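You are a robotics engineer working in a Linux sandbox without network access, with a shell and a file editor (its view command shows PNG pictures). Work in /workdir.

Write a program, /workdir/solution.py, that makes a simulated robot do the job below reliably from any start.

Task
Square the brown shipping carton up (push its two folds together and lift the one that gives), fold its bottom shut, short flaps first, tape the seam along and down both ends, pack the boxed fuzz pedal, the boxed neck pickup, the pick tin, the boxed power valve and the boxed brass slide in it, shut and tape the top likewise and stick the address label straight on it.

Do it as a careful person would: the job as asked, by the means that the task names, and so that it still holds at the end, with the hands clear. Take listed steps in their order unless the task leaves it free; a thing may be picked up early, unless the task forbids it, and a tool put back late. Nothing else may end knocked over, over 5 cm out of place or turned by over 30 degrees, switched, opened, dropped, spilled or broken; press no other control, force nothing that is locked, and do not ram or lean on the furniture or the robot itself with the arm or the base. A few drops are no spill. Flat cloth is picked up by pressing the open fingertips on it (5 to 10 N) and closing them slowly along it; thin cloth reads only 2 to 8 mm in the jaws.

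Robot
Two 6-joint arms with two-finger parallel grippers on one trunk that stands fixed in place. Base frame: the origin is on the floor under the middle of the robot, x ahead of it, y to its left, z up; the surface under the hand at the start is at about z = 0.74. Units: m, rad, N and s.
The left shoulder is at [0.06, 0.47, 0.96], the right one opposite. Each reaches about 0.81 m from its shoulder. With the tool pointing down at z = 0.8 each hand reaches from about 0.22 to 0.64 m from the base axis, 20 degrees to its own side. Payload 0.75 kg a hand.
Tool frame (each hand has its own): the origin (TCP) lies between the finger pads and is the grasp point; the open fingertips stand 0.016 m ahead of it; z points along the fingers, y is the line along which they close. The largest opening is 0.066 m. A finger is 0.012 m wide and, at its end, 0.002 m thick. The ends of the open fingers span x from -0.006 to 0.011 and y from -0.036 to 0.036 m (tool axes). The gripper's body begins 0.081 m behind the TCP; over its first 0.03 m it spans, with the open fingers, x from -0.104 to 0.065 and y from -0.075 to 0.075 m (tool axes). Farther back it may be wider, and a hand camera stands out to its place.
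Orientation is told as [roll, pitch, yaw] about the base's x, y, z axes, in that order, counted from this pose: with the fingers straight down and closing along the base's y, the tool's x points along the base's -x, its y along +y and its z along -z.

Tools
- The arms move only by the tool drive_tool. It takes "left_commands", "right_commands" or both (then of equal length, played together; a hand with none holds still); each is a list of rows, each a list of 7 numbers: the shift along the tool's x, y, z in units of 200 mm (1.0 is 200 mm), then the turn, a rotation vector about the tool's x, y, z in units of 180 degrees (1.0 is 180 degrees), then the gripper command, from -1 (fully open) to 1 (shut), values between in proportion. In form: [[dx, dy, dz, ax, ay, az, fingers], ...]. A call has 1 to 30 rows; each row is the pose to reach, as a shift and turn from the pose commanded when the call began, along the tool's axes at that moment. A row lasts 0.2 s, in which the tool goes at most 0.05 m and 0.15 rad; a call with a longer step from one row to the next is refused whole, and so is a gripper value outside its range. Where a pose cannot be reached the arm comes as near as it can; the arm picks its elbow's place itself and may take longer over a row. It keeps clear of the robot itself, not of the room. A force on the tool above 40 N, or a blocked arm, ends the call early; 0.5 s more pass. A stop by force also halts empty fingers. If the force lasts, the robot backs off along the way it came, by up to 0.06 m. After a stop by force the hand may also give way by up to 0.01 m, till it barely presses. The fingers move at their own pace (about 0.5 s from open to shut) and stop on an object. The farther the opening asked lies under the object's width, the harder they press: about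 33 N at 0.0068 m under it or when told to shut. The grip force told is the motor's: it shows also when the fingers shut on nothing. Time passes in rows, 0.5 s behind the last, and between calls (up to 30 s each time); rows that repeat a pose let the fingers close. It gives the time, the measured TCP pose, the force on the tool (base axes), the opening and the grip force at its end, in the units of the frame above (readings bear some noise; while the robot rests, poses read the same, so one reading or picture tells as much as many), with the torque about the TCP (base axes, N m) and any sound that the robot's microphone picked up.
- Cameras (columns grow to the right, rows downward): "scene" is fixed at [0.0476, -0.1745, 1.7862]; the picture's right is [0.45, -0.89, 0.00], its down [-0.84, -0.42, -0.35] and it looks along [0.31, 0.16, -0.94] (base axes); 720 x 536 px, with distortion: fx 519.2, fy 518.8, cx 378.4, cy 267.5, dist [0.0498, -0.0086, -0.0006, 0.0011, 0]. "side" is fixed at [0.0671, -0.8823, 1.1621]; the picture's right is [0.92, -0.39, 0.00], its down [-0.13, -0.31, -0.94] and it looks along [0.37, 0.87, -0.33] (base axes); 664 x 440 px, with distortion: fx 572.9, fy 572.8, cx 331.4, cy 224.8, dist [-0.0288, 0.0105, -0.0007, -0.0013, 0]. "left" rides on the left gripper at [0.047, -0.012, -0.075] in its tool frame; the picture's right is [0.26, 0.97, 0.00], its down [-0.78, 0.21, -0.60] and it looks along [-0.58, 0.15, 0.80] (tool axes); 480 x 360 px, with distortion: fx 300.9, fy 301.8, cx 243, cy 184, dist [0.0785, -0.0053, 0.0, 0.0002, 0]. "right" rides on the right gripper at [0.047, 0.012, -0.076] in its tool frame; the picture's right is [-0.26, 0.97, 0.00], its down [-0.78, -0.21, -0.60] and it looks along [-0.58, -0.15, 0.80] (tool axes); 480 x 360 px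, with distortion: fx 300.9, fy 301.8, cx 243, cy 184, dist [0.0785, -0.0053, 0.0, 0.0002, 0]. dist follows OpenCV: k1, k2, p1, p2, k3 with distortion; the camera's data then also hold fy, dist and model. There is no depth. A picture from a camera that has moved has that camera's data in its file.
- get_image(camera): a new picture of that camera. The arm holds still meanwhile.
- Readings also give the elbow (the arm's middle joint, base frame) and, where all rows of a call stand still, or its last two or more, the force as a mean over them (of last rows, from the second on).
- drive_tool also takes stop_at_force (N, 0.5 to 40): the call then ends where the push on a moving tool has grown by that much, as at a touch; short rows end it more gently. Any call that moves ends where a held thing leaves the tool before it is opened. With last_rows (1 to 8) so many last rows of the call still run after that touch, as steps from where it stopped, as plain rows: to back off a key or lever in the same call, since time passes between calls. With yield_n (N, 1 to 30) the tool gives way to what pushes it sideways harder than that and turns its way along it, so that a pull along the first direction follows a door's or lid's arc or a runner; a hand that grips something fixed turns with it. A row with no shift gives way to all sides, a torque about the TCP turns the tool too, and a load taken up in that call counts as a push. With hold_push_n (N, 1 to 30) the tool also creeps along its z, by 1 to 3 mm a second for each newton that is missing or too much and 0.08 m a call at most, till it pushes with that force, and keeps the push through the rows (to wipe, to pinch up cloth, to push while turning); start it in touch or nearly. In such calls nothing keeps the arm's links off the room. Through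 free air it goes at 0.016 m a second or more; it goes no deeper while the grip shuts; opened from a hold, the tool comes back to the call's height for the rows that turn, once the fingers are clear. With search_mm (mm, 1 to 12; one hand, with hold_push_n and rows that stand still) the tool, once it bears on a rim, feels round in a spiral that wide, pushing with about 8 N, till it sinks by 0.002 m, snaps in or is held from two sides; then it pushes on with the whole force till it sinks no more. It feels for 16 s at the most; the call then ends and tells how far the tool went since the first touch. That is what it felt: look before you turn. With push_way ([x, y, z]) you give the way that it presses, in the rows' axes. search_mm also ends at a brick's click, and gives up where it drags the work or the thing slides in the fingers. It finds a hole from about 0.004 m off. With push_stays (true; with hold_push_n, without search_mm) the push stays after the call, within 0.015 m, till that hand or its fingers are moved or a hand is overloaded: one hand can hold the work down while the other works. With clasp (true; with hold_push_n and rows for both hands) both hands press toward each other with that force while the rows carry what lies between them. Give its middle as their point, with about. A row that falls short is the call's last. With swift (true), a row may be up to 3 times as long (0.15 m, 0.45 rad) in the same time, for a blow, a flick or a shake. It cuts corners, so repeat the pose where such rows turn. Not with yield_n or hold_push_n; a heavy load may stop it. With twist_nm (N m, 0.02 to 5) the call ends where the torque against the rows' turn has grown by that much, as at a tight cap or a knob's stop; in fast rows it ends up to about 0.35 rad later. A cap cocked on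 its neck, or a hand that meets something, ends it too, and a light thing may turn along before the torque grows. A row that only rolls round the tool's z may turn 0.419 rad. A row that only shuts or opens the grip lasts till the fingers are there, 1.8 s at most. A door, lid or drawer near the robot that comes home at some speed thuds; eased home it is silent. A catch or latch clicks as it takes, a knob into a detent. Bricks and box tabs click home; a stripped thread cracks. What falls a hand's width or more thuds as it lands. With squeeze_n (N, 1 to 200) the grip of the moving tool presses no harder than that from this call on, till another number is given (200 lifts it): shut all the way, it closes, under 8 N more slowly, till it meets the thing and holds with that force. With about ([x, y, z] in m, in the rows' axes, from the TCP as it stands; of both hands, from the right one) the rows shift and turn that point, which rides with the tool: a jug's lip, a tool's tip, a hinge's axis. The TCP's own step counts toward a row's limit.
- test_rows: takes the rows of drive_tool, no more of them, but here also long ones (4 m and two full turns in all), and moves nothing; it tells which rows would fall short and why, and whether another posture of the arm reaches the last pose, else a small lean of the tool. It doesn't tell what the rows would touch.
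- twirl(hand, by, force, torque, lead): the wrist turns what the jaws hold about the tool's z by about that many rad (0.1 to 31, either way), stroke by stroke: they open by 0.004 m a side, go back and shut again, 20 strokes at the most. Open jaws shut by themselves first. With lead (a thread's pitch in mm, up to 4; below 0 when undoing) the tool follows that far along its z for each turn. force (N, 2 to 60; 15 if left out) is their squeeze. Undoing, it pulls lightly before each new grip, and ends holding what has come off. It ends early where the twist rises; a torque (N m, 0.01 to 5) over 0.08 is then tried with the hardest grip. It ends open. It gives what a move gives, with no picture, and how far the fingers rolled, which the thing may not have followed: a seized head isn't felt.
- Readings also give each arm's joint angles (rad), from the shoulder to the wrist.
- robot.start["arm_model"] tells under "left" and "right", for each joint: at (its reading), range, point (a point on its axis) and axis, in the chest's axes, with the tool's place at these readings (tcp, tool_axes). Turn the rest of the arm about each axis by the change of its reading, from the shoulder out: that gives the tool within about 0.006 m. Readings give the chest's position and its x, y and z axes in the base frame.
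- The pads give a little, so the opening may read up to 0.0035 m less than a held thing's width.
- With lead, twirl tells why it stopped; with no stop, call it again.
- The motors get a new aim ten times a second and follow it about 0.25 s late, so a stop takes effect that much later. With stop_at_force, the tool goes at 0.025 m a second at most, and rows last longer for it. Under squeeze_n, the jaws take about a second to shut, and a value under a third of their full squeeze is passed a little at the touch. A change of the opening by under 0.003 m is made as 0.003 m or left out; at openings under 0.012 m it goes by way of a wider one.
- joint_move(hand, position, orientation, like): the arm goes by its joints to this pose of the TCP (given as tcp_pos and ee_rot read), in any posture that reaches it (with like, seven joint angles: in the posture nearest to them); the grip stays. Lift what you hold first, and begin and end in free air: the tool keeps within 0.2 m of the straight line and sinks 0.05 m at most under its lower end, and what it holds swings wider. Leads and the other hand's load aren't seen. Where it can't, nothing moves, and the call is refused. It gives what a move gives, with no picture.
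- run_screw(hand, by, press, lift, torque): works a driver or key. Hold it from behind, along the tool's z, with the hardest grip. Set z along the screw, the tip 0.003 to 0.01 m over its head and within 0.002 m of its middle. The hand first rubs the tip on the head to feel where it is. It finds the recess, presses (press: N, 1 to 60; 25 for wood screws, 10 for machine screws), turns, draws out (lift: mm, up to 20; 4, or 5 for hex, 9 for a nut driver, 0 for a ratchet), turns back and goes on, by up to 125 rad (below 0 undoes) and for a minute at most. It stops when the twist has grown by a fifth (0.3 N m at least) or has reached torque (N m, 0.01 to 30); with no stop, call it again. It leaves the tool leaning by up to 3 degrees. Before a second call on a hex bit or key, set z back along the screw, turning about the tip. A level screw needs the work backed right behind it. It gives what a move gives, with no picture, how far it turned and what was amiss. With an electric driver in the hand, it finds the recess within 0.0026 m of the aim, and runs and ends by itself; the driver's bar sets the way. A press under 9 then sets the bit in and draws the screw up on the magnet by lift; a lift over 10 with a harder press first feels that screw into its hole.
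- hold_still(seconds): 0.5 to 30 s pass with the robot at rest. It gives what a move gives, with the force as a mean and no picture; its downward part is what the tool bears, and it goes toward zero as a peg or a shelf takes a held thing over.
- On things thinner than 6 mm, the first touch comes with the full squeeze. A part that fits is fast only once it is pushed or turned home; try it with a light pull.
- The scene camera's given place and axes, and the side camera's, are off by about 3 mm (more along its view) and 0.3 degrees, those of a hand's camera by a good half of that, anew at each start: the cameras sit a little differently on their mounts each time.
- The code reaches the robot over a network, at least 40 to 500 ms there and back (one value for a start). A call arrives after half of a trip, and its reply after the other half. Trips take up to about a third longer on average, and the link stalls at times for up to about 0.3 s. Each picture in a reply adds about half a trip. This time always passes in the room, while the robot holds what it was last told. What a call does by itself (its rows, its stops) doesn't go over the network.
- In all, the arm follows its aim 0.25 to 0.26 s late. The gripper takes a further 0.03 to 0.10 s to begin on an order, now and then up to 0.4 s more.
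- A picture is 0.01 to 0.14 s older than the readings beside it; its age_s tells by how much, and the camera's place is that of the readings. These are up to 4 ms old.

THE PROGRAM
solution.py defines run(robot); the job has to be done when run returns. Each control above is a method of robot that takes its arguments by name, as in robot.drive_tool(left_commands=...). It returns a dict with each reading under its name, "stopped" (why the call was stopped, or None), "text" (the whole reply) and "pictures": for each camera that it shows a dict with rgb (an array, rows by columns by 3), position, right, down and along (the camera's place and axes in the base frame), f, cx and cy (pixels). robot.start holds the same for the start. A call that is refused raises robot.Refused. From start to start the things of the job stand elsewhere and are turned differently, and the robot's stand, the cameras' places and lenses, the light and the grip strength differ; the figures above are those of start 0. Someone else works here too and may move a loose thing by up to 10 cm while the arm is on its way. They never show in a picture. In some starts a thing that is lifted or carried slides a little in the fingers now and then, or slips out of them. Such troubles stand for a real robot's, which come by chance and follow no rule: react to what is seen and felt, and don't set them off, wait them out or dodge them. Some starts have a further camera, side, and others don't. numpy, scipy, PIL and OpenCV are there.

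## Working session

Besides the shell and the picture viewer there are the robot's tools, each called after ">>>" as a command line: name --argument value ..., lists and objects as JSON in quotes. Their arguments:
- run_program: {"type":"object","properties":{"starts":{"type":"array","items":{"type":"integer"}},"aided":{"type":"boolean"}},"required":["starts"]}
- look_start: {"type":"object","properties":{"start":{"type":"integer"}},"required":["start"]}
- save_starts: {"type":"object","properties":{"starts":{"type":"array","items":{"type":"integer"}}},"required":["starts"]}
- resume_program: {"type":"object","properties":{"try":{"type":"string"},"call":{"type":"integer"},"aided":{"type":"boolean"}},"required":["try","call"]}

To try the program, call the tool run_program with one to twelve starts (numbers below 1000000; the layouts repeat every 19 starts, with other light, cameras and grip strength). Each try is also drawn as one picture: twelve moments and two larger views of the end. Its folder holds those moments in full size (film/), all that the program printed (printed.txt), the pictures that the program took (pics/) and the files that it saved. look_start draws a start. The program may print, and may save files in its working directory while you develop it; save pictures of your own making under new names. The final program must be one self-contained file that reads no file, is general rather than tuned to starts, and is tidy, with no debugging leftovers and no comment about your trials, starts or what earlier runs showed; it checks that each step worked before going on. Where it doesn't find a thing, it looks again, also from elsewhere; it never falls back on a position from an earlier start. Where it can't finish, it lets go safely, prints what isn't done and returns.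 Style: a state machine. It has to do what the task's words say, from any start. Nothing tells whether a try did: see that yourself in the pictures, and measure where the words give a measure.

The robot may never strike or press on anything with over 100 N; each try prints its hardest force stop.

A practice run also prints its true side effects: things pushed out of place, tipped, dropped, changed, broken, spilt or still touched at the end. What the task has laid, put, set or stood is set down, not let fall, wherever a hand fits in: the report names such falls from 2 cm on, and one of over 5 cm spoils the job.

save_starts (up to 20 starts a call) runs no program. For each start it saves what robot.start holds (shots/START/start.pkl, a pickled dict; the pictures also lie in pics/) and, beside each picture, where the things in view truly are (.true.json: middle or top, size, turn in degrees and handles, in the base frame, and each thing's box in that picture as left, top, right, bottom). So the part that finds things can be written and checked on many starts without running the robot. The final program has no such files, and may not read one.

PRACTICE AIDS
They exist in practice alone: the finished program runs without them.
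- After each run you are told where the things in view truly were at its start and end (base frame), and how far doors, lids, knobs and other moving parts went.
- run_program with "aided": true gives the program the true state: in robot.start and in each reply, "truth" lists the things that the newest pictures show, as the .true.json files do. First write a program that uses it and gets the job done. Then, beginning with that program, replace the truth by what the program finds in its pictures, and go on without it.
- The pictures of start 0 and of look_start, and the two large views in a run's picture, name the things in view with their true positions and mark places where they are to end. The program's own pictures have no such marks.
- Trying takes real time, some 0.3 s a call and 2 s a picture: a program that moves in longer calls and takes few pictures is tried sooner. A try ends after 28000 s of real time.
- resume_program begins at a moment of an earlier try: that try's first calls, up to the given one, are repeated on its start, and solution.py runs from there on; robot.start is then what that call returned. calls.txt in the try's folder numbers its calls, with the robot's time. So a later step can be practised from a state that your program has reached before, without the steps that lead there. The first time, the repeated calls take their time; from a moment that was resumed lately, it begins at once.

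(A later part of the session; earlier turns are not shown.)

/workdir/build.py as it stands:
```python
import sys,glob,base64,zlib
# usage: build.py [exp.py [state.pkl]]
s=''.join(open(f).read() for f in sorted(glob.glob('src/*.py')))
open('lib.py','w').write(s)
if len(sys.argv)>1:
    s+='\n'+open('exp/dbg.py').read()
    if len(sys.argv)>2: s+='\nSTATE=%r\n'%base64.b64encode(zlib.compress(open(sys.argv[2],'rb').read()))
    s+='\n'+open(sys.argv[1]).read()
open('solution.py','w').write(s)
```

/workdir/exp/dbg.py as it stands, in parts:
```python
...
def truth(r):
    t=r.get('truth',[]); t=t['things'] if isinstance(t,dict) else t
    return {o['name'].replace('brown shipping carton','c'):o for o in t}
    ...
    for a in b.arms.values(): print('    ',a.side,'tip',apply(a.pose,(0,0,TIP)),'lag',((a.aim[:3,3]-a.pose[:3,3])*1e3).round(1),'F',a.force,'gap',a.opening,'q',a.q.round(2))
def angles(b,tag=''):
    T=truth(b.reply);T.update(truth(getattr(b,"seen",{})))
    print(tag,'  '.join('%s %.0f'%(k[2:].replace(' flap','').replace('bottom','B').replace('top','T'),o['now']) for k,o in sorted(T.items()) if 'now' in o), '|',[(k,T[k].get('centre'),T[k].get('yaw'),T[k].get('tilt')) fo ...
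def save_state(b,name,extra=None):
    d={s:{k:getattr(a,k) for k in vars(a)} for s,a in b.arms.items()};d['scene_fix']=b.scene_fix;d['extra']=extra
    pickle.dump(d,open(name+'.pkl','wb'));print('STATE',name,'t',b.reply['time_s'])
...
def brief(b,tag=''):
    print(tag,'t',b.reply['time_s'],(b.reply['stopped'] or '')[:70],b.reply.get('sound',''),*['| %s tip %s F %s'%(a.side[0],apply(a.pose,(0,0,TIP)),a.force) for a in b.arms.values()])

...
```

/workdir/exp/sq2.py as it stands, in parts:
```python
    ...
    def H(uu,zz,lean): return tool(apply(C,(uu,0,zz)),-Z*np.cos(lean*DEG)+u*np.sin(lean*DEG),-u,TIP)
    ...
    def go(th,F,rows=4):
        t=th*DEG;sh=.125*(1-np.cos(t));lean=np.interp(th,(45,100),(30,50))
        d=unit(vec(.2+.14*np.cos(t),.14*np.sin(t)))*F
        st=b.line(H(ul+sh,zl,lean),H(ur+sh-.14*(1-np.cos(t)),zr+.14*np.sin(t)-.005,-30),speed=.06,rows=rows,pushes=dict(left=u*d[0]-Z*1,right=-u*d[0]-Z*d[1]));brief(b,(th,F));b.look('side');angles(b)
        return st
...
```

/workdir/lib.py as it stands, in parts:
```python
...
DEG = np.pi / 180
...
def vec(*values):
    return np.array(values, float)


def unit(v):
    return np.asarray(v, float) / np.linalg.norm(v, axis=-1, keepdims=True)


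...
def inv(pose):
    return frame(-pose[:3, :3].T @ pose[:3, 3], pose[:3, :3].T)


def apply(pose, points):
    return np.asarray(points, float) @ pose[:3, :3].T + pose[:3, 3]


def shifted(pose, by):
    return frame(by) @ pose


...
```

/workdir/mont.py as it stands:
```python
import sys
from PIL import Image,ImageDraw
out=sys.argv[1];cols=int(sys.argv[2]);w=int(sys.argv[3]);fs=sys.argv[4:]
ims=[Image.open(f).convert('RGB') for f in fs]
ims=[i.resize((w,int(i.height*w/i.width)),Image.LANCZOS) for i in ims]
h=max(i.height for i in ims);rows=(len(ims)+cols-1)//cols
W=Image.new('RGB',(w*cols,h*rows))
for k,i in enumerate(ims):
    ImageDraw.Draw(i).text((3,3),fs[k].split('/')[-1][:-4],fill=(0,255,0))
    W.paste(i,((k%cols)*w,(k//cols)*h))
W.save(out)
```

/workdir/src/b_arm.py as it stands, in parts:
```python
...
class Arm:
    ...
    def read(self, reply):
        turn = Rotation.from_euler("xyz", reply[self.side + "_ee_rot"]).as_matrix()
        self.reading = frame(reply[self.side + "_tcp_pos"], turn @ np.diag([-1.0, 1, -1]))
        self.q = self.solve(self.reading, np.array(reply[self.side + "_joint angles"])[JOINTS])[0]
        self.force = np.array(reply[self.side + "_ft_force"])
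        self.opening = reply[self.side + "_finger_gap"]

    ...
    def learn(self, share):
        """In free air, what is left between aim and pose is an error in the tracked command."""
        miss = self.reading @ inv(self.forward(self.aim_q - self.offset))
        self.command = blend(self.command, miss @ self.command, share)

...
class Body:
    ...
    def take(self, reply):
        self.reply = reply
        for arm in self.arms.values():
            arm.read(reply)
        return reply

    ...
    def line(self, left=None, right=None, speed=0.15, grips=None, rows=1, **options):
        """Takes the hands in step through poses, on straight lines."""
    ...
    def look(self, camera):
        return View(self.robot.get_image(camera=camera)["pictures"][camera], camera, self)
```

>>> run_program --starts '[11]' --aided true

```text
start 11: the program ran to its end; ended at 45 s after 40 calls; force stops 0; side effects: mo carton is still touched; picture: runs/015_start11/film.png
truly, at the start (base frame, m): brown shipping carton middle [0.384, 0.023, 0.742], turned -85.0 degrees; boxed fuzz pedal middle [0.515, 0.307, 0.768], turned -88.0 degrees; brown shipping carton inside top [0.339, 0.019, 0.813], turned -85.0 degrees; boxed neck pickup middle [0.432, 0.312, 0.759], turned -93.0 degrees; pick tin middle [0.35, 0.322, 0.754], turned -85.0 degrees; boxed power valve middle [0.495, 0.209, 0.762], turned 1.0 degrees; boxed brass slide middle [0.365, 0.22, 0.759], turned -4.0 degrees; address label middle [0.362, -0.45, 0.815], turned -90.0 degrees; brown shipping carton back bottom flap middle [0.309, -0.124, 0.751], turned to 0.0 degrees (shut 90.0, open 0.0); order tray middle [0.43, 0.272, 0.746], turned -90.0 degrees; brown shipping carton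 right bottom flap middle [0.316, -0.153, 0.744], turned to -0.0 degrees (shut 90.0, open 0.0); brown shipping carton front bottom flap middle [0.298, 0.016, 0.742], turned to 0.0 degrees (shut 90.0, open 0.0); brown shipping carton back wall middle [0.395, -0.117, 0.751], turned to 178.0 degrees (shut 90.0, open 0.0); brown shipping carton left bottom flap middle [0.299, 0.046, 0.748], turned to 0.0 degrees (shut 90.0, open 0.0); brown shipping carton left wall middle [0.381, 0.053, 0.748], turned to 2.0 degrees (shut 90.0, open 0.0); brown shipping carton left top flap middle [0.463, 0.06, 0.748], turned to 0.0 degrees (shut 90.0, open 0.0)
truly, at the end (base frame, m): brown shipping carton middle [0.398, -0.107, 0.742], turned -82.0 degrees; boxed fuzz pedal middle [0.515, 0.307, 0.768], turned -88.0 degrees; boxed neck pickup middle [0.432, 0.312, 0.759], turned -93.0 degrees; pick tin middle [0.35, 0.322, 0.754], turned -85.0 degrees; boxed power valve middle [0.495, 0.209, 0.762], turned 1.0 degrees; boxed brass slide middle [0.365, 0.22, 0.759], turned -4.0 degrees; address label middle [0.362, -0.45, 0.815], turned -90.0 degrees; brown shipping carton left wall middle [0.389, -0.044, 0.803], turned to 56.7 degrees (shut 90.0, open 0.0); brown shipping carton left top flap middle [0.47, -0.033, 0.804], turned to 0.0 degrees (shut 90.0, open 0.0); brown shipping carton back wall middle [0.408, -0.183, 0.863], turned to 123.3 degrees (shut 90.0, open 0.0); brown shipping carton left bottom flap middle [0.307, -0.055, 0.803], turned to 0.0 degrees (shut 90.0, open 0.0); brown shipping carton back bottom flap middle [0.322, -0.194, 0.862], turned to 0.0 degrees (shut 90.0, open 0.0); brown shipping carton right wall middle [0.417, -0.245, 0.801], turned to 56.7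 degrees (shut 90.0, open 0.0); brown shipping carton front top flap middle [0.483, -0.095, 0.742], turned to 0.1 degrees (shut 90.0, open 0.0); brown shipping carton back top flap middle [0.493, -0.171, 0.863], turned to 0.0 degrees (shut 90.0, open 0.0); brown shipping carton front bottom flap middle [0.312, -0.119, 0.742], turned to 0.2 degrees (shut 90.0, open 0.0)
truly, parts that move: brown shipping carton back bottom flap turns from 90 (shut) to 0 (open) degrees: 0 at the start, 0 to 0 on the way, 0 at the end; brown shipping carton right bottom flap turns from 90 (shut) to 0 (open) degrees: -0 at the start, -0 to -0 on the way, -0 at the end; brown shipping carton front bottom flap turns from 90 (shut) to 0 (open) degrees: 0 at the start, 0 to 0.2 on the way, 0.2 at the end; brown shipping carton back wall turns from 90 (shut) to 0 (open) degrees: 178 at the start, 79.9 to 178 on the way, 123.3 at the end; brown shipping carton left bottom flap turns from 90 (shut) to 0 (open) degrees: 0 at the start, 0 to 0 on the way, 0 at the end; brown shipping carton left wall turns from 90 (shut) to 0 (open) degrees: 2 at the start, 2 to 100.1 on the way, 56.7 at the end; brown shipping carton left top flap turns from 90 (shut) to 0 (open) degrees: 0 at the start, 0 to 0 on the way, 0 at the end; brown shipping carton back top flap turns from 90 (shut) to 0 (open) degrees: 0 at the start, 0 to 0 on the way, 0 at the end
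[0.38  0.114 0.74 ] F [-5.6 24.1  1.7] | r tip [ 0.406 -0.214  0.797] F [  1.3 -19.4   2.7]
 back T 0  back wall 156  front T 0  left B 0  left T 0  left wall 24  right B -0 | [('c', [0.387, 0.016, 0.742], -85.0, 0), ('red tape gun', [0.457, -0.293, 0.769], 3.0, 0)]
(32, 18) t 22.1   | l tip [0.38  0.105 0.74 ] F [-5.9 22.1  3. ] | r tip [ 0.406 -0.213  0.817] F [  0.4 -15.5   3. ]
 back T 0  back wall 147  front B 0  left B 0  left T 0  left wall 33  right B -0  right wall 33 | [('c', [0.388, 0.006, 0.742], -85.0, 0), ('red tape gun', [0.457, -0.293, 0.769], 3.0, 0)]
(45, 14) t 23.6   | l tip [0.378 0.087 0.74 ] F [-5.6 17.1  1.3] | r tip [ 0.405 -0.21   0.843] F [  0.8 -10.9   4.3]
 back T 0  back wall 134  left B 0  left T 0  left wall 46  right B -0  right T -0  right wall 46 | [('c', [0.388, -0.012, 0.742], -85.0, 0), ('red tape gun', [0.457, -0.293, 0.769], 3.0, 0)]
(60, 10) t 25.2   | l tip [0.38  0.062 0.739] F [-4.4 11.5  3.5] | r tip [ 0.403 -0.206  0.865] F [-0.2 -6.3  3.6]
 back T 0  back wall 118  left B 0  left T 0  left wall 62  right B -0  right T -0  right wall 62 | [('c', [0.389, -0.038, 0.742], -85.0, 0)]
(75, 8) t 26.9   | l tip [0.382 0.031 0.738] F [-3.   8.8  2.8] | r tip [ 0.403 -0.203  0.878] F [-0.4 -4.6  4. ]
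 back B 0  back T 0  back wall 103  left B 0  left T 0  left wall 77  right B -0  right T -0  right wall 77 | [('c', [0.392, -0.069, 0.742], -85.0, 0)]
(90, 8) t 28.4   | l tip [0.387 0.    0.738] F [-2.5  5.8  2.2] | r tip [ 0.399 -0.196  0.882] F [ 0.2 -2.8  2.6]
 back B 0  back T 0  back wall 87  left B 0  left T 0  left wall 93  right B -0  right T -0  right wall 93 | [('c', [0.393, -0.101, 0.742], -87.0, 0)]
(100, 8) t 29.9   | l tip [ 0.39  -0.018  0.738] F [-5.7 15.6  7.4] | r tip [ 0.402 -0.197  0.88 ] F [-3.5 -8.4  8.8]
 back T 0  back wall 80  left B 0  left T 0  left wall 100  right B -0  right T -0  right wall 100 | [('c', [0.397, -0.119, 0.742], -87.0, 0)]
(100, 0) t 31.4   | l tip [ 0.391 -0.019  0.738] F [-4.7  9.7  8.4] | r tip [ 0.403 -0.197  0.88 ] F [-3.5 -3.3  5.1]
 back T 0  back wall 80  left B 0  left T 0  left wall 100  right B -0  right T -0  right wall 100 | [('c', [0.398, -0.119, 0.742], -87.0, 0)]
 back B 0  back wall 120  front B 0  front T 0  left B 0  left T 0  left wall 60  right wall 60 | [('c', [0.398, -0.11, 0.742], -83.0, 0)]
 back B 0  back T 0  back wall 123  front B 0  front T 0  left B 0  left T 0  left wall 57  right wall 57 | [('c', [0.398, -0.107, 0.742], -82.0, 0)]
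STATE sq t 33.9
```

```bash
cd /workdir; cat > last.sh <<'EOF'
#!/bin/bash
ls -d runs/* | sort | tail -${1:-1}
EOF
chmod +x last.sh; sed -E "s/\('red tape gun.*//; s/(back|front|left|right) [BT] -?0  ?//g" $(./last.sh)/printed.txt | cut -c1-200
```

```text
table t 6.3   | l tip [0.377 0.133 0.739] F [-3.1  3.5  5.1] | r tip [ 0.406 -0.228  0.739] F [-8.2 -8.  13.4]
touch t 11.8   | l tip [0.376 0.123 0.739] F [-3.2  3.8  1.6] | r tip [ 0.407 -0.217  0.745] F [-2.8 -2.5  2.5]
(2, 8) t 13.2   | l tip [0.376 0.122 0.739] F [-1.2  8.2  1.5] | r tip [ 0.405 -0.218  0.745] F [ 4.2 -6.5  1. ]
 back wall 178  left wall 2  | [('c', [0.383, 0.024, 0.742], -85.0, 0), 
(4, 16) t 14.7   | l tip [0.376 0.121 0.74 ] F [-4.2 15.8  1.2] | r tip [ 0.405 -0.218  0.748] F [  2.9 -12.4  -3.5]
 back wall 177  left wall 3  | [('c', [0.384, 0.023, 0.742], -85.0, 0), 
(7, 22) t 16.1   | l tip [0.376 0.12  0.74 ] F [-4.5 22.6  0.4] | r tip [ 0.406 -0.219  0.755] F [  4.3 -18.   -3.2]
 back wall 174  left wall 6  | [('c', [0.384, 0.022, 0.742], -85.0, 0), 
(11, 24) t 17.6   | l tip [0.377 0.12  0.74 ] F [-4.5 24.7  1.1] | r tip [ 0.407 -0.217  0.767] F [  5.3 -20.3  -1.9]
 back wall 169  left wall 11  | [('c', [0.385, 0.022, 0.742], -85.0, 0), 
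(16, 24) t 19.1   | l tip [0.378 0.119 0.741] F [-6.1 26.   1.3] | r tip [ 0.406 -0.216  0.778] F [  3.8 -19.7  -0.3]
 back wall 164  left wall 16  | [('c', [0.386, 0.02, 0.743], -85.0, 1), 
(23, 22) t 20.6   | l tip [0.38  0.114 0.74 ] F [-5.6 24.1  1.7] | r tip [ 0.406 -0.214  0.797] F [  1.3 -19.4   2.7]
 back wall 156  left wall 24  | [('c', [0.387, 0.016, 0.742], -85.0, 0), 
(32, 18) t 22.1   | l tip [0.38  0.105 0.74 ] F [-5.9 22.1  3. ] | r tip [ 0.406 -0.213  0.817] F [  0.4 -15.5   3. ]
 back wall 147  left wall 33  right wall 33 | [('c', [0.388, 0.006, 0.742], -85.0, 0), 
(45, 14) t 23.6   | l tip [0.378 0.087 0.74 ] F [-5.6 17.1  1.3] | r tip [ 0.405 -0.21   0.843] F [  0.8 -10.9   4.3]
 back wall 134  left wall 46  right wall 46 | [('c', [0.388, -0.012, 0.742], -85.0, 0), 
(60, 10) t 25.2   | l tip [0.38  0.062 0.739] F [-4.4 11.5  3.5] | r tip [ 0.403 -0.206  0.865] F [-0.2 -6.3  3.6]
 back wall 118  left wall 62  right wall 62 | [('c', [0.389, -0.038, 0.742], -85.0, 0)]
(75, 8) t 26.9   | l tip [0.382 0.031 0.738] F [-3.   8.8  2.8] | r tip [ 0.403 -0.203  0.878] F [-0.4 -4.6  4. ]
 back wall 103  left wall 77  right wall 77 | [('c', [0.392, -0.069, 0.742], -85.0, 0)]
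(90, 8) t 28.4   | l tip [0.387 0.    0.738] F [-2.5  5.8  2.2] | r tip [ 0.399 -0.196  0.882] F [ 0.2 -2.8  2.6]
 back wall 87  left wall 93  right wall 93 | [('c', [0.393, -0.101, 0.742], -87.0, 0)]
(100, 8) t 29.9   | l tip [ 0.39  -0.018  0.738] F [-5.7 15.6  7.4] | r tip [ 0.402 -0.197  0.88 ] F [-3.5 -8.4  8.8]
 back wall 80  left wall 100  right wall 100 | [('c', [0.397, -0.119, 0.742], -87.0, 0)]
(100, 0) t 31.4   | l tip [ 0.391 -0.019  0.738] F [-4.7  9.7  8.4] | r tip [ 0.403 -0.197  0.88 ] F [-3.5 -3.3  5.1]
 back wall 80  left wall 100  right wall 100 | [('c', [0.398, -0.119, 0.742], -87.0, 0)]
 back wall 120  left wall 60  right wall 60 | [('c', [0.398, -0.11, 0.742], -83.0, 0)]
 back wall 123  left wall 57  right wall 57 | [('c', [0.398, -0.107, 0.742], -82.0, 0)]
STATE sq t 33.9
```

```bash
cd /workdir
python3 - <<'EOF'
s=open('/workdir/exp/dbg.py').read()
a=s.index('def angles');b=s.index('def save_state')
s=s[:a]+'''def angles(b,tag=''):
    T=truth(b.reply);T.update(truth(getattr(b,"seen",{})))
    print('   ',tag,' '.join('%s=%.0f'%(k[2:].replace(' flap','').replace(' bottom','B').replace(' top','T').replace(' wall','W'),o['now']) for k,o in sorted(T.items()) if 'now' in o and abs(o['now'])>.6), '|',*[(T[k].get('centre'),T[k].get('yaw'),T[k].get('tilt')) for k in('c',) if k in T])
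'''+s[b:]
open('/workdir/exp/dbg.py','w').write(s)
s=open('/workdir/exp/sq2.py').read()
a=s.index('    def go(')
s=s[:a]+'''    def go(th,F,rows=4,shth=None,look=True):
        t=th*DEG;sh=.125*(1-np.cos((shth or th)*DEG));lean=np.interp(shth or th,(45,100),(30,50))
        d=unit(vec(.2+.14*np.cos(t),.14*np.sin(t)))*F
        st=b.line(H(ul+sh,zl,lean),H(ur+sh-.14*(1-np.cos(t)),zr+.14*np.sin(t)-.005,-30),speed=.06,rows=rows,pushes=dict(left=u*d[0]-Z*1,right=-u*d[0]-Z*d[1]))
        if look: brief(b,(th,F));b.look('side');angles(b)
        return st
    for th,F in((2,8),(4,16),(7,22),(11,22),(16,20),(23,18),(32,14),(45,10),(60,7),(75,5),(90,4)):
        if go(th,F,look=th>10): return
    for T in(0,4,15,30,30):
        go(96,4);
        if T: b.take(robot.hold_still(seconds=T))
        brief(b,('held',T))
        go(80,0,look=False);go(60,0,shth=75,look=False);go(45,0,shth=65);b.take(robot.hold_still(seconds=3));b.look('side');angles(b,'free')
        go(60,3,shth=70,look=False);go(80,4,look=False)
'''
open('/workdir/exp/sq2.py','w').write(s)
EOF
python3 build.py exp/sq2.py
```

```text
(no output)
```

>>> run_program --starts '[11]' --aided true

```text
start 11: the program ran to its end; ended at 171 s after 83 calls; force stops 3, the hardest at 41 N; side effects: mo carton right is still touched; mo carton back is still touched; mo carton left bottom is still touched; picture: runs/016_start11/film.png
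truly, at the start (base frame, m): brown shipping carton middle [0.384, 0.023, 0.742], turned -85.0 degrees; boxed fuzz pedal middle [0.515, 0.307, 0.768], turned -88.0 degrees; brown shipping carton inside top [0.339, 0.019, 0.813], turned -85.0 degrees; boxed neck pickup middle [0.432, 0.312, 0.759], turned -93.0 degrees; pick tin middle [0.35, 0.322, 0.754], turned -85.0 degrees; boxed power valve middle [0.495, 0.209, 0.762], turned 1.0 degrees; boxed brass slide middle [0.365, 0.22, 0.759], turned -4.0 degrees; address label middle [0.362, -0.45, 0.815], turned -90.0 degrees; brown shipping carton back bottom flap middle [0.309, -0.124, 0.751], turned to 0.0 degrees (shut 90.0, open 0.0); order tray middle [0.43, 0.272, 0.746], turned -90.0 degrees; brown shipping carton right bottom flap middle [0.316, -0.153, 0.744], turned to -0.0 degrees (shut 90.0, open 0.0); brown shipping carton front bottom flap middle [0.298, 0.016, 0.742], turned to 0.0 degrees (shut 90.0, open 0.0); brown shipping carton back wall middle [0.395, -0.117, 0.751], turned to 178.0 degrees (shut 90.0, open 0.0); brown shipping carton left bottom flap middle [0.299, 0.046, 0.748], turned to 0.0 degrees (shut 90.0, open 0.0); brown shipping carton left wall middle [0.381, 0.053, 0.748], turned to 2.0 degrees (shut 90.0, open 0.0); brown shipping carton left top flap middle [0.463, 0.06, 0.748], turned to 0.0 degrees (shut 90.0, open 0.0)
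truly, at the end (base frame, m): brown shipping carton middle [0.436, -0.093, 0.742], turned -100.0 degrees; boxed fuzz pedal middle [0.515, 0.307, 0.768], turned -88.0 degrees; brown shipping carton inside top [0.392, -0.085, 0.814], turned -100.0 degrees; boxed neck pickup middle [0.432, 0.312, 0.759], turned -93.0 degrees; pick tin middle [0.35, 0.322, 0.754], turned -85.0 degrees; boxed power valve middle [0.495, 0.209, 0.762], turned 1.0 degrees; boxed brass slide middle [0.365, 0.22, 0.759], turned -4.0 degrees; address label middle [0.362, -0.45, 0.815], turned -90.0 degrees; brown shipping carton left bottom flap middle [0.371, 0.016, 0.814], turned to 1.9 degrees (shut 90.0, open 0.0); brown shipping carton right wall middle [0.418, -0.198, 0.814], turned to 86.3 degrees (shut 90.0, open 0.0); brown shipping carton left wall middle [0.453, 0.003, 0.814], turned to 86.3 degrees (shut 90.0, open 0.0); brown shipping carton right bottom flap middle [0.336, -0.184, 0.814], turned to -0.0 degrees (shut 90.0, open 0.0); brown shipping carton back wall middle [0.435, -0.102, 0.885], turned to 93.7 degrees (shut 90.0, open 0.0); brown shipping carton front bottom flap middle [0.351, -0.078, 0.742], turned to 0.5 degrees (shut 90.0, open 0.0); brown shipping carton right top flap middle [0.499, -0.211, 0.813], turned to 1.5 degrees (shut 90.0, open 0.0); brown shipping carton back bottom flap middle [0.349, -0.087, 0.886], turned to 0.0 degrees (shut 90.0, open 0.0)
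truly, parts that move: brown shipping carton back bottom flap turns from 90 (shut) to 0 (open) degrees: 0 at the start, 0 to 0 on the way, 0 at the end; brown shipping carton right bottom flap turns from 90 (shut) to 0 (open) degrees: -0 at the start, -0 to -0 on the way, -0 at the end; brown shipping carton front bottom flap turns from 90 (shut) to 0 (open) degrees: 0 at the start, 0 to 0.5 on the way, 0.5 at the end; brown shipping carton back wall turns from 90 (shut) to 0 (open) degrees: 178 at the start, 79.9 to 178 on the way, 93.7 at the end; brown shipping carton left bottom flap turns from 90 (shut) to 0 (open) degrees: 0 at the start, 0 to 12.4 on the way, 1.9 at the end; brown shipping carton left wall turns from 90 (shut) to 0 (open) degrees: 2 at the start, 2 to 100.1 on the way, 86.3 at the end; brown shipping carton left top flap turns from 90 (shut) to 0 (open) degrees: 0 at the start, 0 to 0 on the way, 0 at the end; brown shipping carton back top flap turns from 90 (shut) to 0 (open) degrees: 0 at the start, 0 to 0 on the way, 0 at the end
 -0.108, 0.743], -96.0, 1)
('held', 4) t 46.4   | l tip [ 0.396 -0.007  0.738] F [-0.9  6.8  5.3] | r tip [ 0.402 -0.198  0.882] F [-1.9 -2.7  1.9]
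(45, 0) t 50.8   | l tip [0.379 0.05  0.738] F [ 3.  -2.3 -3.1] | r tip [ 0.414 -0.253  0.843] F [ 1.5 -2.8  5.6]
     backW=133 leftB=3 leftW=47 rightW=47 | ([0.437, -0.055, 0.743], -97.0, 1)
    free backW=134 leftB=3 leftW=46 rightW=46 | ([0.437, -0.054, 0.743], -97.0, 1)
(96, 4) t 58.7   | l tip [ 0.399 -0.003  0.738] F [-4.6 16.1  9.3] | r tip [ 0.404 -0.199  0.882] F [-2.  -4.3  3. ]
     backW=83 leftB=8 leftW=97 rightT=5 rightW=97 | ([0.434, -0.117, 0.743], -106.0, 1)
('held', 15) t 74.4   | l tip [ 0.392 -0.012  0.738] F [-2.8  9.7  4.5] | r tip [ 0.405 -0.199  0.881] F [-1.9 -4.9  3.1]
(45, 0) t 78.8 stopped in row 4 (right hand): the force on the tool passed its limit   | l tip [0.38  0.046 0.739] F [-1.5  2.   2.8] | r tip [ 0.402 -0.214  0.883] F [-1.2 -1.3  3.2]
     backW=87 leftB=1 leftW=93 rightT=2 rightW=93 | ([0.43, -0.121, 0.742], -101.0, 0)
    free backW=87 leftB=1 leftW=93 rightT=2 rightW=93 | ([0.431, -0.121, 0.742], -101.0, 0)
(96, 4) t 86.7   | l tip [ 0.394 -0.007  0.738] F [-8.  19.6 13.7] | r tip [ 0.404 -0.198  0.881] F [-3.1 -4.4  4. ]
     backW=82 leftB=8 leftW=98 rightT=2 rightW=98 | ([0.434, -0.119, 0.742], -104.0, 0)
('held', 30) t 117.4   | l tip [ 0.389 -0.015  0.738] F [-2.5  6.8  3.5] | r tip [ 0.406 -0.2    0.881] F [-0.2 -4.6  4.7]
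(45, 0) t 121.8 stopped in row 4 (right hand): the force on the tool passed its limit   | l tip [0.379 0.041 0.74 ] F [-2.9  1.7  1.5] | r tip [ 0.404 -0.213  0.882] F [ 0.  -0.3  3.5]
     backW=86 leftB=1 leftW=94 rightT=2 rightW=94 | ([0.431, -0.124, 0.742], -100.0, 0)
    free backW=86 leftB=1 leftW=94 rightT=2 rightW=94 | ([0.431, -0.124, 0.742], -100.0, 0)
(96, 4) t 129.8   | l tip [ 0.396 -0.006  0.738] F [-5.6 18.1 13. ] | r tip [ 0.402 -0.199  0.882] F [-3.2 -3.1  3.9]
     backW=82 leftB=7 leftW=98 rightT=2 rightW=98 | ([0.436, -0.12, 0.742], -105.0, 0)
('held', 30) t 160.4   | l tip [ 0.388 -0.017  0.738] F [-1.4  6.5  4.2] | r tip [ 0.405 -0.201  0.881] F [-1.1 -5.   4.3]
(45, 0) t 164.7 stopped in row 4 (right hand): the force on the tool passed its limit   | l tip [0.377 0.04  0.74 ] F [-1.3  2.6  3.6] | r tip [ 0.403 -0.214  0.882] F [-1.7 -2.4  4.9]
     backW=85 leftB=1 leftW=95 rightT=2 rightW=95 | ([0.432, -0.126, 0.742], -100.0, 0)
    free backW=85 leftB=1 leftW=95 rightT=2 rightW=95 | ([0.432, -0.126, 0.742], -100.0, 0)
```

```bash
cd /workdir; head -22 $(./last.sh)/printed.txt | cut -c1-200
```

```text
table t 6.2   | l tip [0.375 0.133 0.739] F [-5.1  4.5  6. ] | r tip [ 0.408 -0.227  0.739] F [-6.1 -3.9 11.1]
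touch t 11.9   | l tip [0.376 0.123 0.741] F [-3.2  4.5  3.2] | r tip [ 0.408 -0.217  0.746] F [-3.  -3.8  1.6]
(11, 22) t 17.4   | l tip [0.378 0.121 0.741] F [-4.9 24.3  2.9] | r tip [ 0.408 -0.216  0.766] F [  5.6 -18.7  -0.9]
     backW=170 leftW=10 | ([0.385, 0.023, 0.742], -85.0, 0)
(16, 20) t 18.9   | l tip [0.378 0.119 0.741] F [-4.9 21.7  1.9] | r tip [ 0.408 -0.215  0.779] F [  5.3 -16.7  -1.1]
     backW=164 leftW=16 | ([0.386, 0.021, 0.742], -85.0, 0)
(23, 18) t 20.4   | l tip [0.379 0.114 0.741] F [-6.8 20.7  1.1] | r tip [ 0.409 -0.213  0.798] F [  2.9 -16.    1.1]
     backW=156 leftW=24 | ([0.387, 0.016, 0.742], -85.0, 0)
(32, 14) t 21.9   | l tip [0.378 0.105 0.74 ] F [-5.  16.4  2.3] | r tip [ 0.406 -0.213  0.817] F [  0.6 -12.4   1.2]
     backW=147 leftW=33 rightW=33 | ([0.386, 0.006, 0.742], -85.0, 0)
(45, 10) t 23.4   | l tip [0.378 0.088 0.74 ] F [-5.  13.1  1.8] | r tip [ 0.405 -0.21   0.842] F [ 0.1 -7.9  1. ]
     backW=134 leftW=46 rightW=46 | ([0.386, -0.012, 0.742], -85.0, 0)
(60, 7) t 24.9   | l tip [0.381 0.062 0.739] F [-1.8  8.6  3.6] | r tip [ 0.404 -0.207  0.864] F [ 0.3 -5.4  0.6]
     backW=119 leftW=61 rightW=61 | ([0.389, -0.038, 0.742], -85.0, 0)
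(75, 5) t 26.4   | l tip [0.383 0.032 0.739] F [-2.9  7.5  3.5] | r tip [ 0.404 -0.205  0.877] F [ 0.4 -3.6 -0.2]
     backW=105 leftW=75 rightW=75 | ([0.391, -0.068, 0.742], -85.0, 0)
(90, 4) t 27.9   | l tip [0.394 0.007 0.738] F [-4.5 15.7 10. ] | r tip [ 0.404 -0.202  0.882] F [-0.1 -2.2  0.4]
     backW=92 leftW=88 rightW=88 | ([0.397, -0.094, 0.742], -88.0, 0)
(96, 4) t 29.4   | l tip [ 0.395 -0.006  0.738] F [-3.8 11.7  6.3] | r tip [ 0.403 -0.198  0.882] F [-3.4 -2.5  4.5]
     backW=85 leftW=95 rightW=95 | ([0.398, -0.107, 0.742], -88.0, 0)
('held', 0) t 29.4   | l tip [ 0.395 -0.006  0.738] F [-3.8 11.7  6.3] | r tip [ 0.403 -0.198  0.882] F [-3.4 -2.5  4.5]
(45, 0) t 33.7   | l tip [0.38  0.05  0.738] F [ 2.5 -3.8 -2.1] | r tip [ 0.41  -0.25   0.842] F [ 1.6 -0.5  3. ]
```

```bash
cd /workdir; sed -n 22,30p $(./last.sh)/printed.txt | cut -c1-200; ls $(./last.sh)/pics | grep side.png | tr '\n' ' '; r=$(./last.sh); python3 mont.py v/a.png 2 600 $(ls $r/pics/*_side.png | sed -n '9p;10p;11p;12p')
```

```text
(45, 0) t 33.7   | l tip [0.38  0.05  0.738] F [ 2.5 -3.8 -2.1] | r tip [ 0.41  -0.25   0.842] F [ 1.6 -0.5  3. ]
     backW=134 leftW=46 rightW=46 | ([0.406, -0.049, 0.742], -89.0, 0)
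    free backW=135 leftW=45 rightW=45 | ([0.406, -0.049, 0.742], -89.0, 0)
(96, 4) t 41.7   | l tip [ 0.398 -0.003  0.738] F [-2.  11.1  7.5] | r tip [ 0.402 -0.199  0.882] F [-3.6 -4.2  2.8]
     backW=85 leftW=95 rightW=95 | ([0.411, -0.108, 0.743], -96.0, 1)
('held', 4) t 46.4   | l tip [ 0.396 -0.007  0.738] F [-0.9  6.8  5.3] | r tip [ 0.402 -0.198  0.882] F [-1.9 -2.7  1.9]
(45, 0) t 50.8   | l tip [0.379 0.05  0.738] F [ 3.  -2.3 -3.1] | r tip [ 0.414 -0.253  0.843] F [ 1.5 -2.8  5.6]
     backW=133 leftB=3 leftW=47 rightW=47 | ([0.437, -0.055, 0.743], -97.0, 1)
    free backW=134 leftB=3 leftW=46 rightW=46 | ([0.437, -0.054, 0.743], -97.0, 1)
000_side.png 018_side.png 020_side.png 022_side.png 024_side.png 027_side.png 029_side.png 031_side.png 033_side.png 036_side.png 040_side.png 043_side.png 047_side.png 053_side.png 056_side.png 060_side.png 066_side.png 069_side.png 073_side.png 079_side.png 082_side.png 086_side.png 092_side.png 094_side.png 
```

View /workdir/v/a.png

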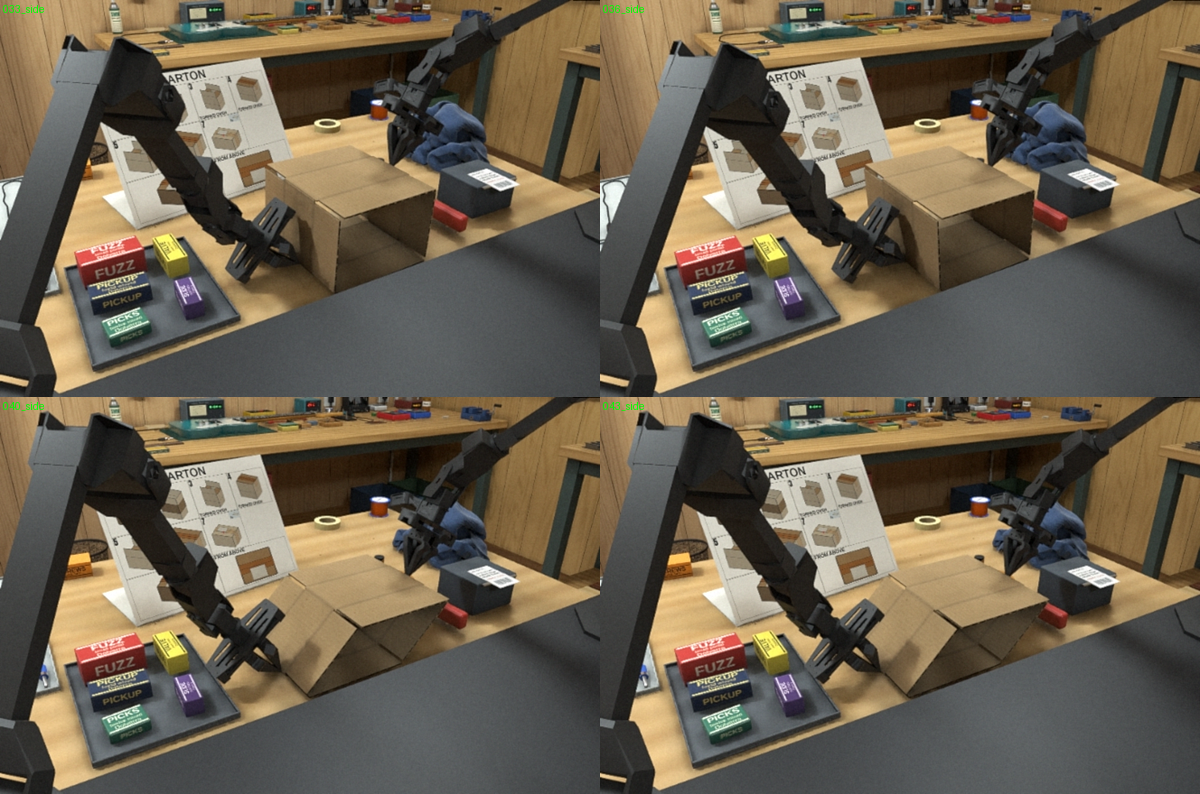

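```bash
cd /workdir; python3 - <<'EOF'
s=open('/workdir/exp/sq2.py').read()
a=s.index('    def go(')
s=s[:a]+'''    def go(th,F,sh,rows=4,look=False):
        t=th*DEG;lean=np.interp(th,(35,90),(30,54))
        d=unit(vec(.2+.14*np.cos(t),.14*np.sin(t)))*F
        st=b.line(H(ul+sh,zl,lean),H(ur+sh-.14*(1-np.cos(t)),zr+.14*np.sin(t)-.005,-30),speed=.06,rows=rows,pushes=dict(left=u*d[0]-Z*1,right=-u*d[0]-Z*d[1]))
        if look or st: brief(b,(th,F));b.look('side');angles(b)
        return st
    for th,F in((2,6),(4,9),(7,10),(11,10),(16,9),(23,8),(32,7),(45,6),(60,5),(75,4),(90,4)):
        if go(th,F,.105*(1-np.cos(th*DEG)),look=th>5): return
    for T in(0,0,3,10,30):
        go(97,4,.11,look=True)
        if T: b.take(robot.hold_still(seconds=T))
        b.line(shifted(b.left.pose,-u*.012),shifted(b.right.pose,u*.03+Z*.04),speed=.1)
        b.look('side');angles(b,('released',T));robot.hold_still(seconds=4);b.look('scene');angles(b,'later')
        T=truth(b.seen);th=[o['now'] for k,o in T.items() if k in('c left wall','c right wall')][0];t=th*DEG
        sh=apply(inv(C),T['c']['centre'])[0]
        if th<85:
            b.line(H(ul+sh-.01,zl,50),[H(ur+sh-.14*(1-np.cos(t))+.02,.19,-30),H(ur+sh-.14*(1-np.cos(t))+.015,zr+.14*np.sin(t)-.006,-30)],free=True)
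            go(th,4,sh)
            for x in np.linspace(0,1,4)[1:]: go(th+(90-th)*x,5,sh+(.11-sh)*x)
        else: break
'''
open('/workdir/exp/sq2.py','w').write(s)
EOF
python3 build.py exp/sq2.py
```

```text
(no output)
```

>>> run_program --starts '[11]' --aided true

```text
start 11: the program ran to its end; ended at 28 s after 28 calls; force stops 1, the hardest at 40 N; side effects: mo carton right is still touched; mo carton back is still touched; mo carton left is still touched; mo slide is still touched; picture: runs/017_start11/film.png
truly, at the start (base frame, m): brown shipping carton middle [0.384, 0.023, 0.742], turned -85.0 degrees; boxed fuzz pedal middle [0.515, 0.307, 0.768], turned -88.0 degrees; brown shipping carton inside top [0.339, 0.019, 0.813], turned -85.0 degrees; boxed neck pickup middle [0.432, 0.312, 0.759], turned -93.0 degrees; pick tin middle [0.35, 0.322, 0.754], turned -85.0 degrees; boxed power valve middle [0.495, 0.209, 0.762], turned 1.0 degrees; boxed brass slide middle [0.365, 0.22, 0.759], turned -4.0 degrees; address label middle [0.362, -0.45, 0.815], turned -90.0 degrees; brown shipping carton back bottom flap middle [0.309, -0.124, 0.751], turned to 0.0 degrees (shut 90.0, open 0.0); order tray middle [0.43, 0.272, 0.746], turned -90.0 degrees; brown shipping carton right bottom flap middle [0.316, -0.153, 0.744], turned to -0.0 degrees (shut 90.0, open 0.0); brown shipping carton front bottom flap middle [0.298, 0.016, 0.742], turned to 0.0 degrees (shut 90.0, open 0.0); brown shipping carton back wall middle [0.395, -0.117, 0.751], turned to 178.0 degrees (shut 90.0, open 0.0); brown shipping carton left bottom flap middle [0.299, 0.046, 0.748], turned to 0.0 degrees (shut 90.0, open 0.0); brown shipping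 carton left wall middle [0.381, 0.053, 0.748], turned to 2.0 degrees (shut 90.0, open 0.0); brown shipping carton left top flap middle [0.463, 0.06, 0.748], turned to 0.0 degrees (shut 90.0, open 0.0)
truly, at the end (base frame, m): brown shipping carton middle [0.398, -0.057, 0.759], turned -89.0 degrees; boxed fuzz pedal middle [0.521, 0.293, 0.768], turned -87.0 degrees; brown shipping carton inside top [0.354, -0.069, 0.83], turned -89.0 degrees; boxed neck pickup middle [0.438, 0.296, 0.759], turned -92.0 degrees; pick tin middle [0.355, 0.305, 0.754], turned -84.0 degrees; boxed power valve middle [0.503, 0.194, 0.762], turned 2.0 degrees; boxed brass slide middle [0.383, 0.165, 0.759], turned -3.0 degrees; address label middle [0.362, -0.45, 0.815], turned -90.0 degrees; brown shipping carton left wall middle [0.397, 0.026, 0.846], turned to 85.4 degrees (shut 90.0, open 0.0); brown shipping carton right wall middle [0.4, -0.175, 0.811], turned to 85.4 degrees (shut 90.0, open 0.0); brown shipping carton left top flap middle [0.479, 0.028, 0.846], turned to 0.0 degrees (shut 90.0, open 0.0); brown shipping carton back wall middle [0.399, -0.092, 0.898], turned to 94.6 degrees (shut 90.0, open 0.0); brown shipping carton left bottom flap middle [0.314, 0.025, 0.846], turned to 0.0 degrees (shut 90.0, open 0.0); brown shipping carton right top flap middle [0.482, -0.173, 0.811], turned to -0.0 degrees (shut 90.0, open 0.0); brown shipping carton right bottom flap middle [0.317, -0.176, 0.811], turned to -0.0 degrees (shut 90.0, open 0.0); brown shipping carton back top flap middle [0.485, -0.09, 0.898], turned to 0.0 degrees (shut 90.0, open 0.0)
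truly, parts that move: brown shipping carton back bottom flap turns from 90 (shut) to 0 (open) degrees: 0 at the start, 0 to 0 on the way, 0 at the end; brown shipping carton right bottom flap turns from 90 (shut) to 0 (open) degrees: -0 at the start, -0 to -0 on the way, -0 at the end; brown shipping carton front bottom flap turns from 90 (shut) to 0 (open) degrees: 0 at the start, 0 to 0 on the way, 0 at the end; brown shipping carton back wall turns from 90 (shut) to 0 (open) degrees: 178 at the start, 94.5 to 178 on the way, 94.6 at the end; brown shipping carton left bottom flap turns from 90 (shut) to 0 (open) degrees: 0 at the start, 0 to 0 on the way, 0 at the end; brown shipping carton left wall turns from 90 (shut) to 0 (open) degrees: 2 at the start, 2 to 85.5 on the way, 85.4 at the end; brown shipping carton left top flap turns from 90 (shut) to 0 (open) degrees: 0 at the start, 0 to 0 on the way, 0 at the end; brown shipping carton back top flap turns from 90 (shut) to 0 (open) degrees: 0 at the start, 0 to 0 on the way, 0 at the end
table t 6.2   | l tip [0.375 0.133 0.739] F [-5.9  6.7  8.7] | r tip [ 0.407 -0.227  0.739] F [-6.4 -3.4 10.6]
touch t 12.2   | l tip [0.377 0.123 0.741] F [-3.7  4.6  4.3] | r tip [ 0.407 -0.216  0.746] F [-3.7 -3.9  2.5]
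(7, 10) t 16.4   | l tip [0.376 0.121 0.741] F [-3.2 10.6  2.1] | r tip [ 0.406 -0.218  0.756] F [ 4.6 -7.5 -4.1]
     backW=178 leftW=2 | ([0.383, 0.023, 0.744], -85.0, 1)
(11, 10) t 17.9   | l tip [0.376 0.121 0.741] F [-4.2 12.3  1.2] | r tip [ 0.404 -0.217  0.767] F [ 4.9 -7.5 -3.4]
     backW=172 leftW=8 | ([0.383, 0.023, 0.744], -85.0, 1)
(16, 9) t 19.4   | l tip [0.377 0.12  0.741] F [-3.8 12.   4.7] | r tip [ 0.404 -0.218  0.777] F [ 2.3 -8.2 -3. ]
     backW=172 leftW=8 | ([0.383, 0.021, 0.747], -86.0, 3)
(23, 8) t 20.9   | l tip [0.378 0.118 0.741] F [-5.7 14.9  5.7] | r tip [ 0.405 -0.217  0.794] F [-0.1 -9.  -2. ]
     backW=172 leftW=8 | ([0.384, 0.02, 0.752], -86.0, 6)
(32, 7) t 22.4   | l tip [0.381 0.114 0.74 ] F [-7.8 18.   8.6] | r tip [ 0.406 -0.217  0.813] F [  0.2 -10.1  -1.3]
     backW=172 leftW=8 | ([0.386, 0.017, 0.758], -86.0, 9)
(45, 6) t 24.1   | l tip [0.378 0.093 0.74 ] F [-3.3  9.3  5.5] | r tip [ 0.403 -0.207  0.839] F [ 0.5 -6.2 -0.4]
     backW=135 leftW=45 rightW=45 | ([0.384, -0.006, 0.743], -85.0, 1)
(60, 5) t 25.7   | l tip [0.389 0.069 0.755] F [-6.1 14.4 24.5] | r tip [ 0.403 -0.201  0.863] F [ 0.9 -4.9  0.1]
     backW=114 leftW=66 rightW=66 | ([0.392, -0.03, 0.75], -87.0, 5)
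(75, 4) t 27.6 stopped in row 4 (left hand): the force on the tool passed its limit a  | l tip [0.404 0.042 0.772] F [-1.8  1.9  6.9] | r tip [ 0.403 -0.192  0.878] F [1.4 0.  0.8]
     backW=95 leftW=85 rightW=85 | ([0.398, -0.057, 0.759], -89.0, 10)
```

```bash
cd /workdir; head -18 $(./last.sh)/printed.txt | cut -c1-200
```

```text
table t 6.2   | l tip [0.375 0.133 0.739] F [-5.9  6.7  8.7] | r tip [ 0.407 -0.227  0.739] F [-6.4 -3.4 10.6]
touch t 12.2   | l tip [0.377 0.123 0.741] F [-3.7  4.6  4.3] | r tip [ 0.407 -0.216  0.746] F [-3.7 -3.9  2.5]
(7, 10) t 16.4   | l tip [0.376 0.121 0.741] F [-3.2 10.6  2.1] | r tip [ 0.406 -0.218  0.756] F [ 4.6 -7.5 -4.1]
     backW=178 leftW=2 | ([0.383, 0.023, 0.744], -85.0, 1)
(11, 10) t 17.9   | l tip [0.376 0.121 0.741] F [-4.2 12.3  1.2] | r tip [ 0.404 -0.217  0.767] F [ 4.9 -7.5 -3.4]
     backW=172 leftW=8 | ([0.383, 0.023, 0.744], -85.0, 1)
(16, 9) t 19.4   | l tip [0.377 0.12  0.741] F [-3.8 12.   4.7] | r tip [ 0.404 -0.218  0.777] F [ 2.3 -8.2 -3. ]
     backW=172 leftW=8 | ([0.383, 0.021, 0.747], -86.0, 3)
(23, 8) t 20.9   | l tip [0.378 0.118 0.741] F [-5.7 14.9  5.7] | r tip [ 0.405 -0.217  0.794] F [-0.1 -9.  -2. ]
     backW=172 leftW=8 | ([0.384, 0.02, 0.752], -86.0, 6)
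(32, 7) t 22.4   | l tip [0.381 0.114 0.74 ] F [-7.8 18.   8.6] | r tip [ 0.406 -0.217  0.813] F [  0.2 -10.1  -1.3]
     backW=172 leftW=8 | ([0.386, 0.017, 0.758], -86.0, 9)
(45, 6) t 24.1   | l tip [0.378 0.093 0.74 ] F [-3.3  9.3  5.5] | r tip [ 0.403 -0.207  0.839] F [ 0.5 -6.2 -0.4]
     backW=135 leftW=45 rightW=45 | ([0.384, -0.006, 0.743], -85.0, 1)
(60, 5) t 25.7   | l tip [0.389 0.069 0.755] F [-6.1 14.4 24.5] | r tip [ 0.403 -0.201  0.863] F [ 0.9 -4.9  0.1]
     backW=114 leftW=66 rightW=66 | ([0.392, -0.03, 0.75], -87.0, 5)
(75, 4) t 27.6 stopped in row 4 (left hand): the force on the tool passed its limit a  | l tip [0.404 0.042 0.772] F [-1.8  1.9  6.9] | r tip [ 0.403 -0.192  0.878] F [1.4 0.  0.8]
     backW=95 leftW=85 rightW=85 | ([0.398, -0.057, 0.759], -89.0, 10)
```

```bash
cd /workdir; sed -i 's/lean=np.interp(th,(35,90),(30,54))/lean=np.interp(sh,(.05,.125),(30,52))/; s/((2,6),(4,9),(7,10),(11,10),(16,9),(23,8),(32,7),(45,6),(60,5),(75,4),(90,4))/((2,8),(4,14),(7,16),(11,16),(16,13),(23,10),(32,8),(45,6),(60,5),(75,4),(90,4))/; s/\.105\*(1-np.cos(th\*DEG)),look=th>5/.122*(1-np.cos(th*DEG)),look=5<th<40/; s/go(97,4,.11,look=True)/go(96,4,.128,look=True)/; s/(.11-sh)/(.122-sh)/; s/H(ul+sh-.01,zl,50)/H(ul+sh-.01,zl,45)/' exp/sq2.py; python3 build.py exp/sq2.py
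```

```text
(no output)
```

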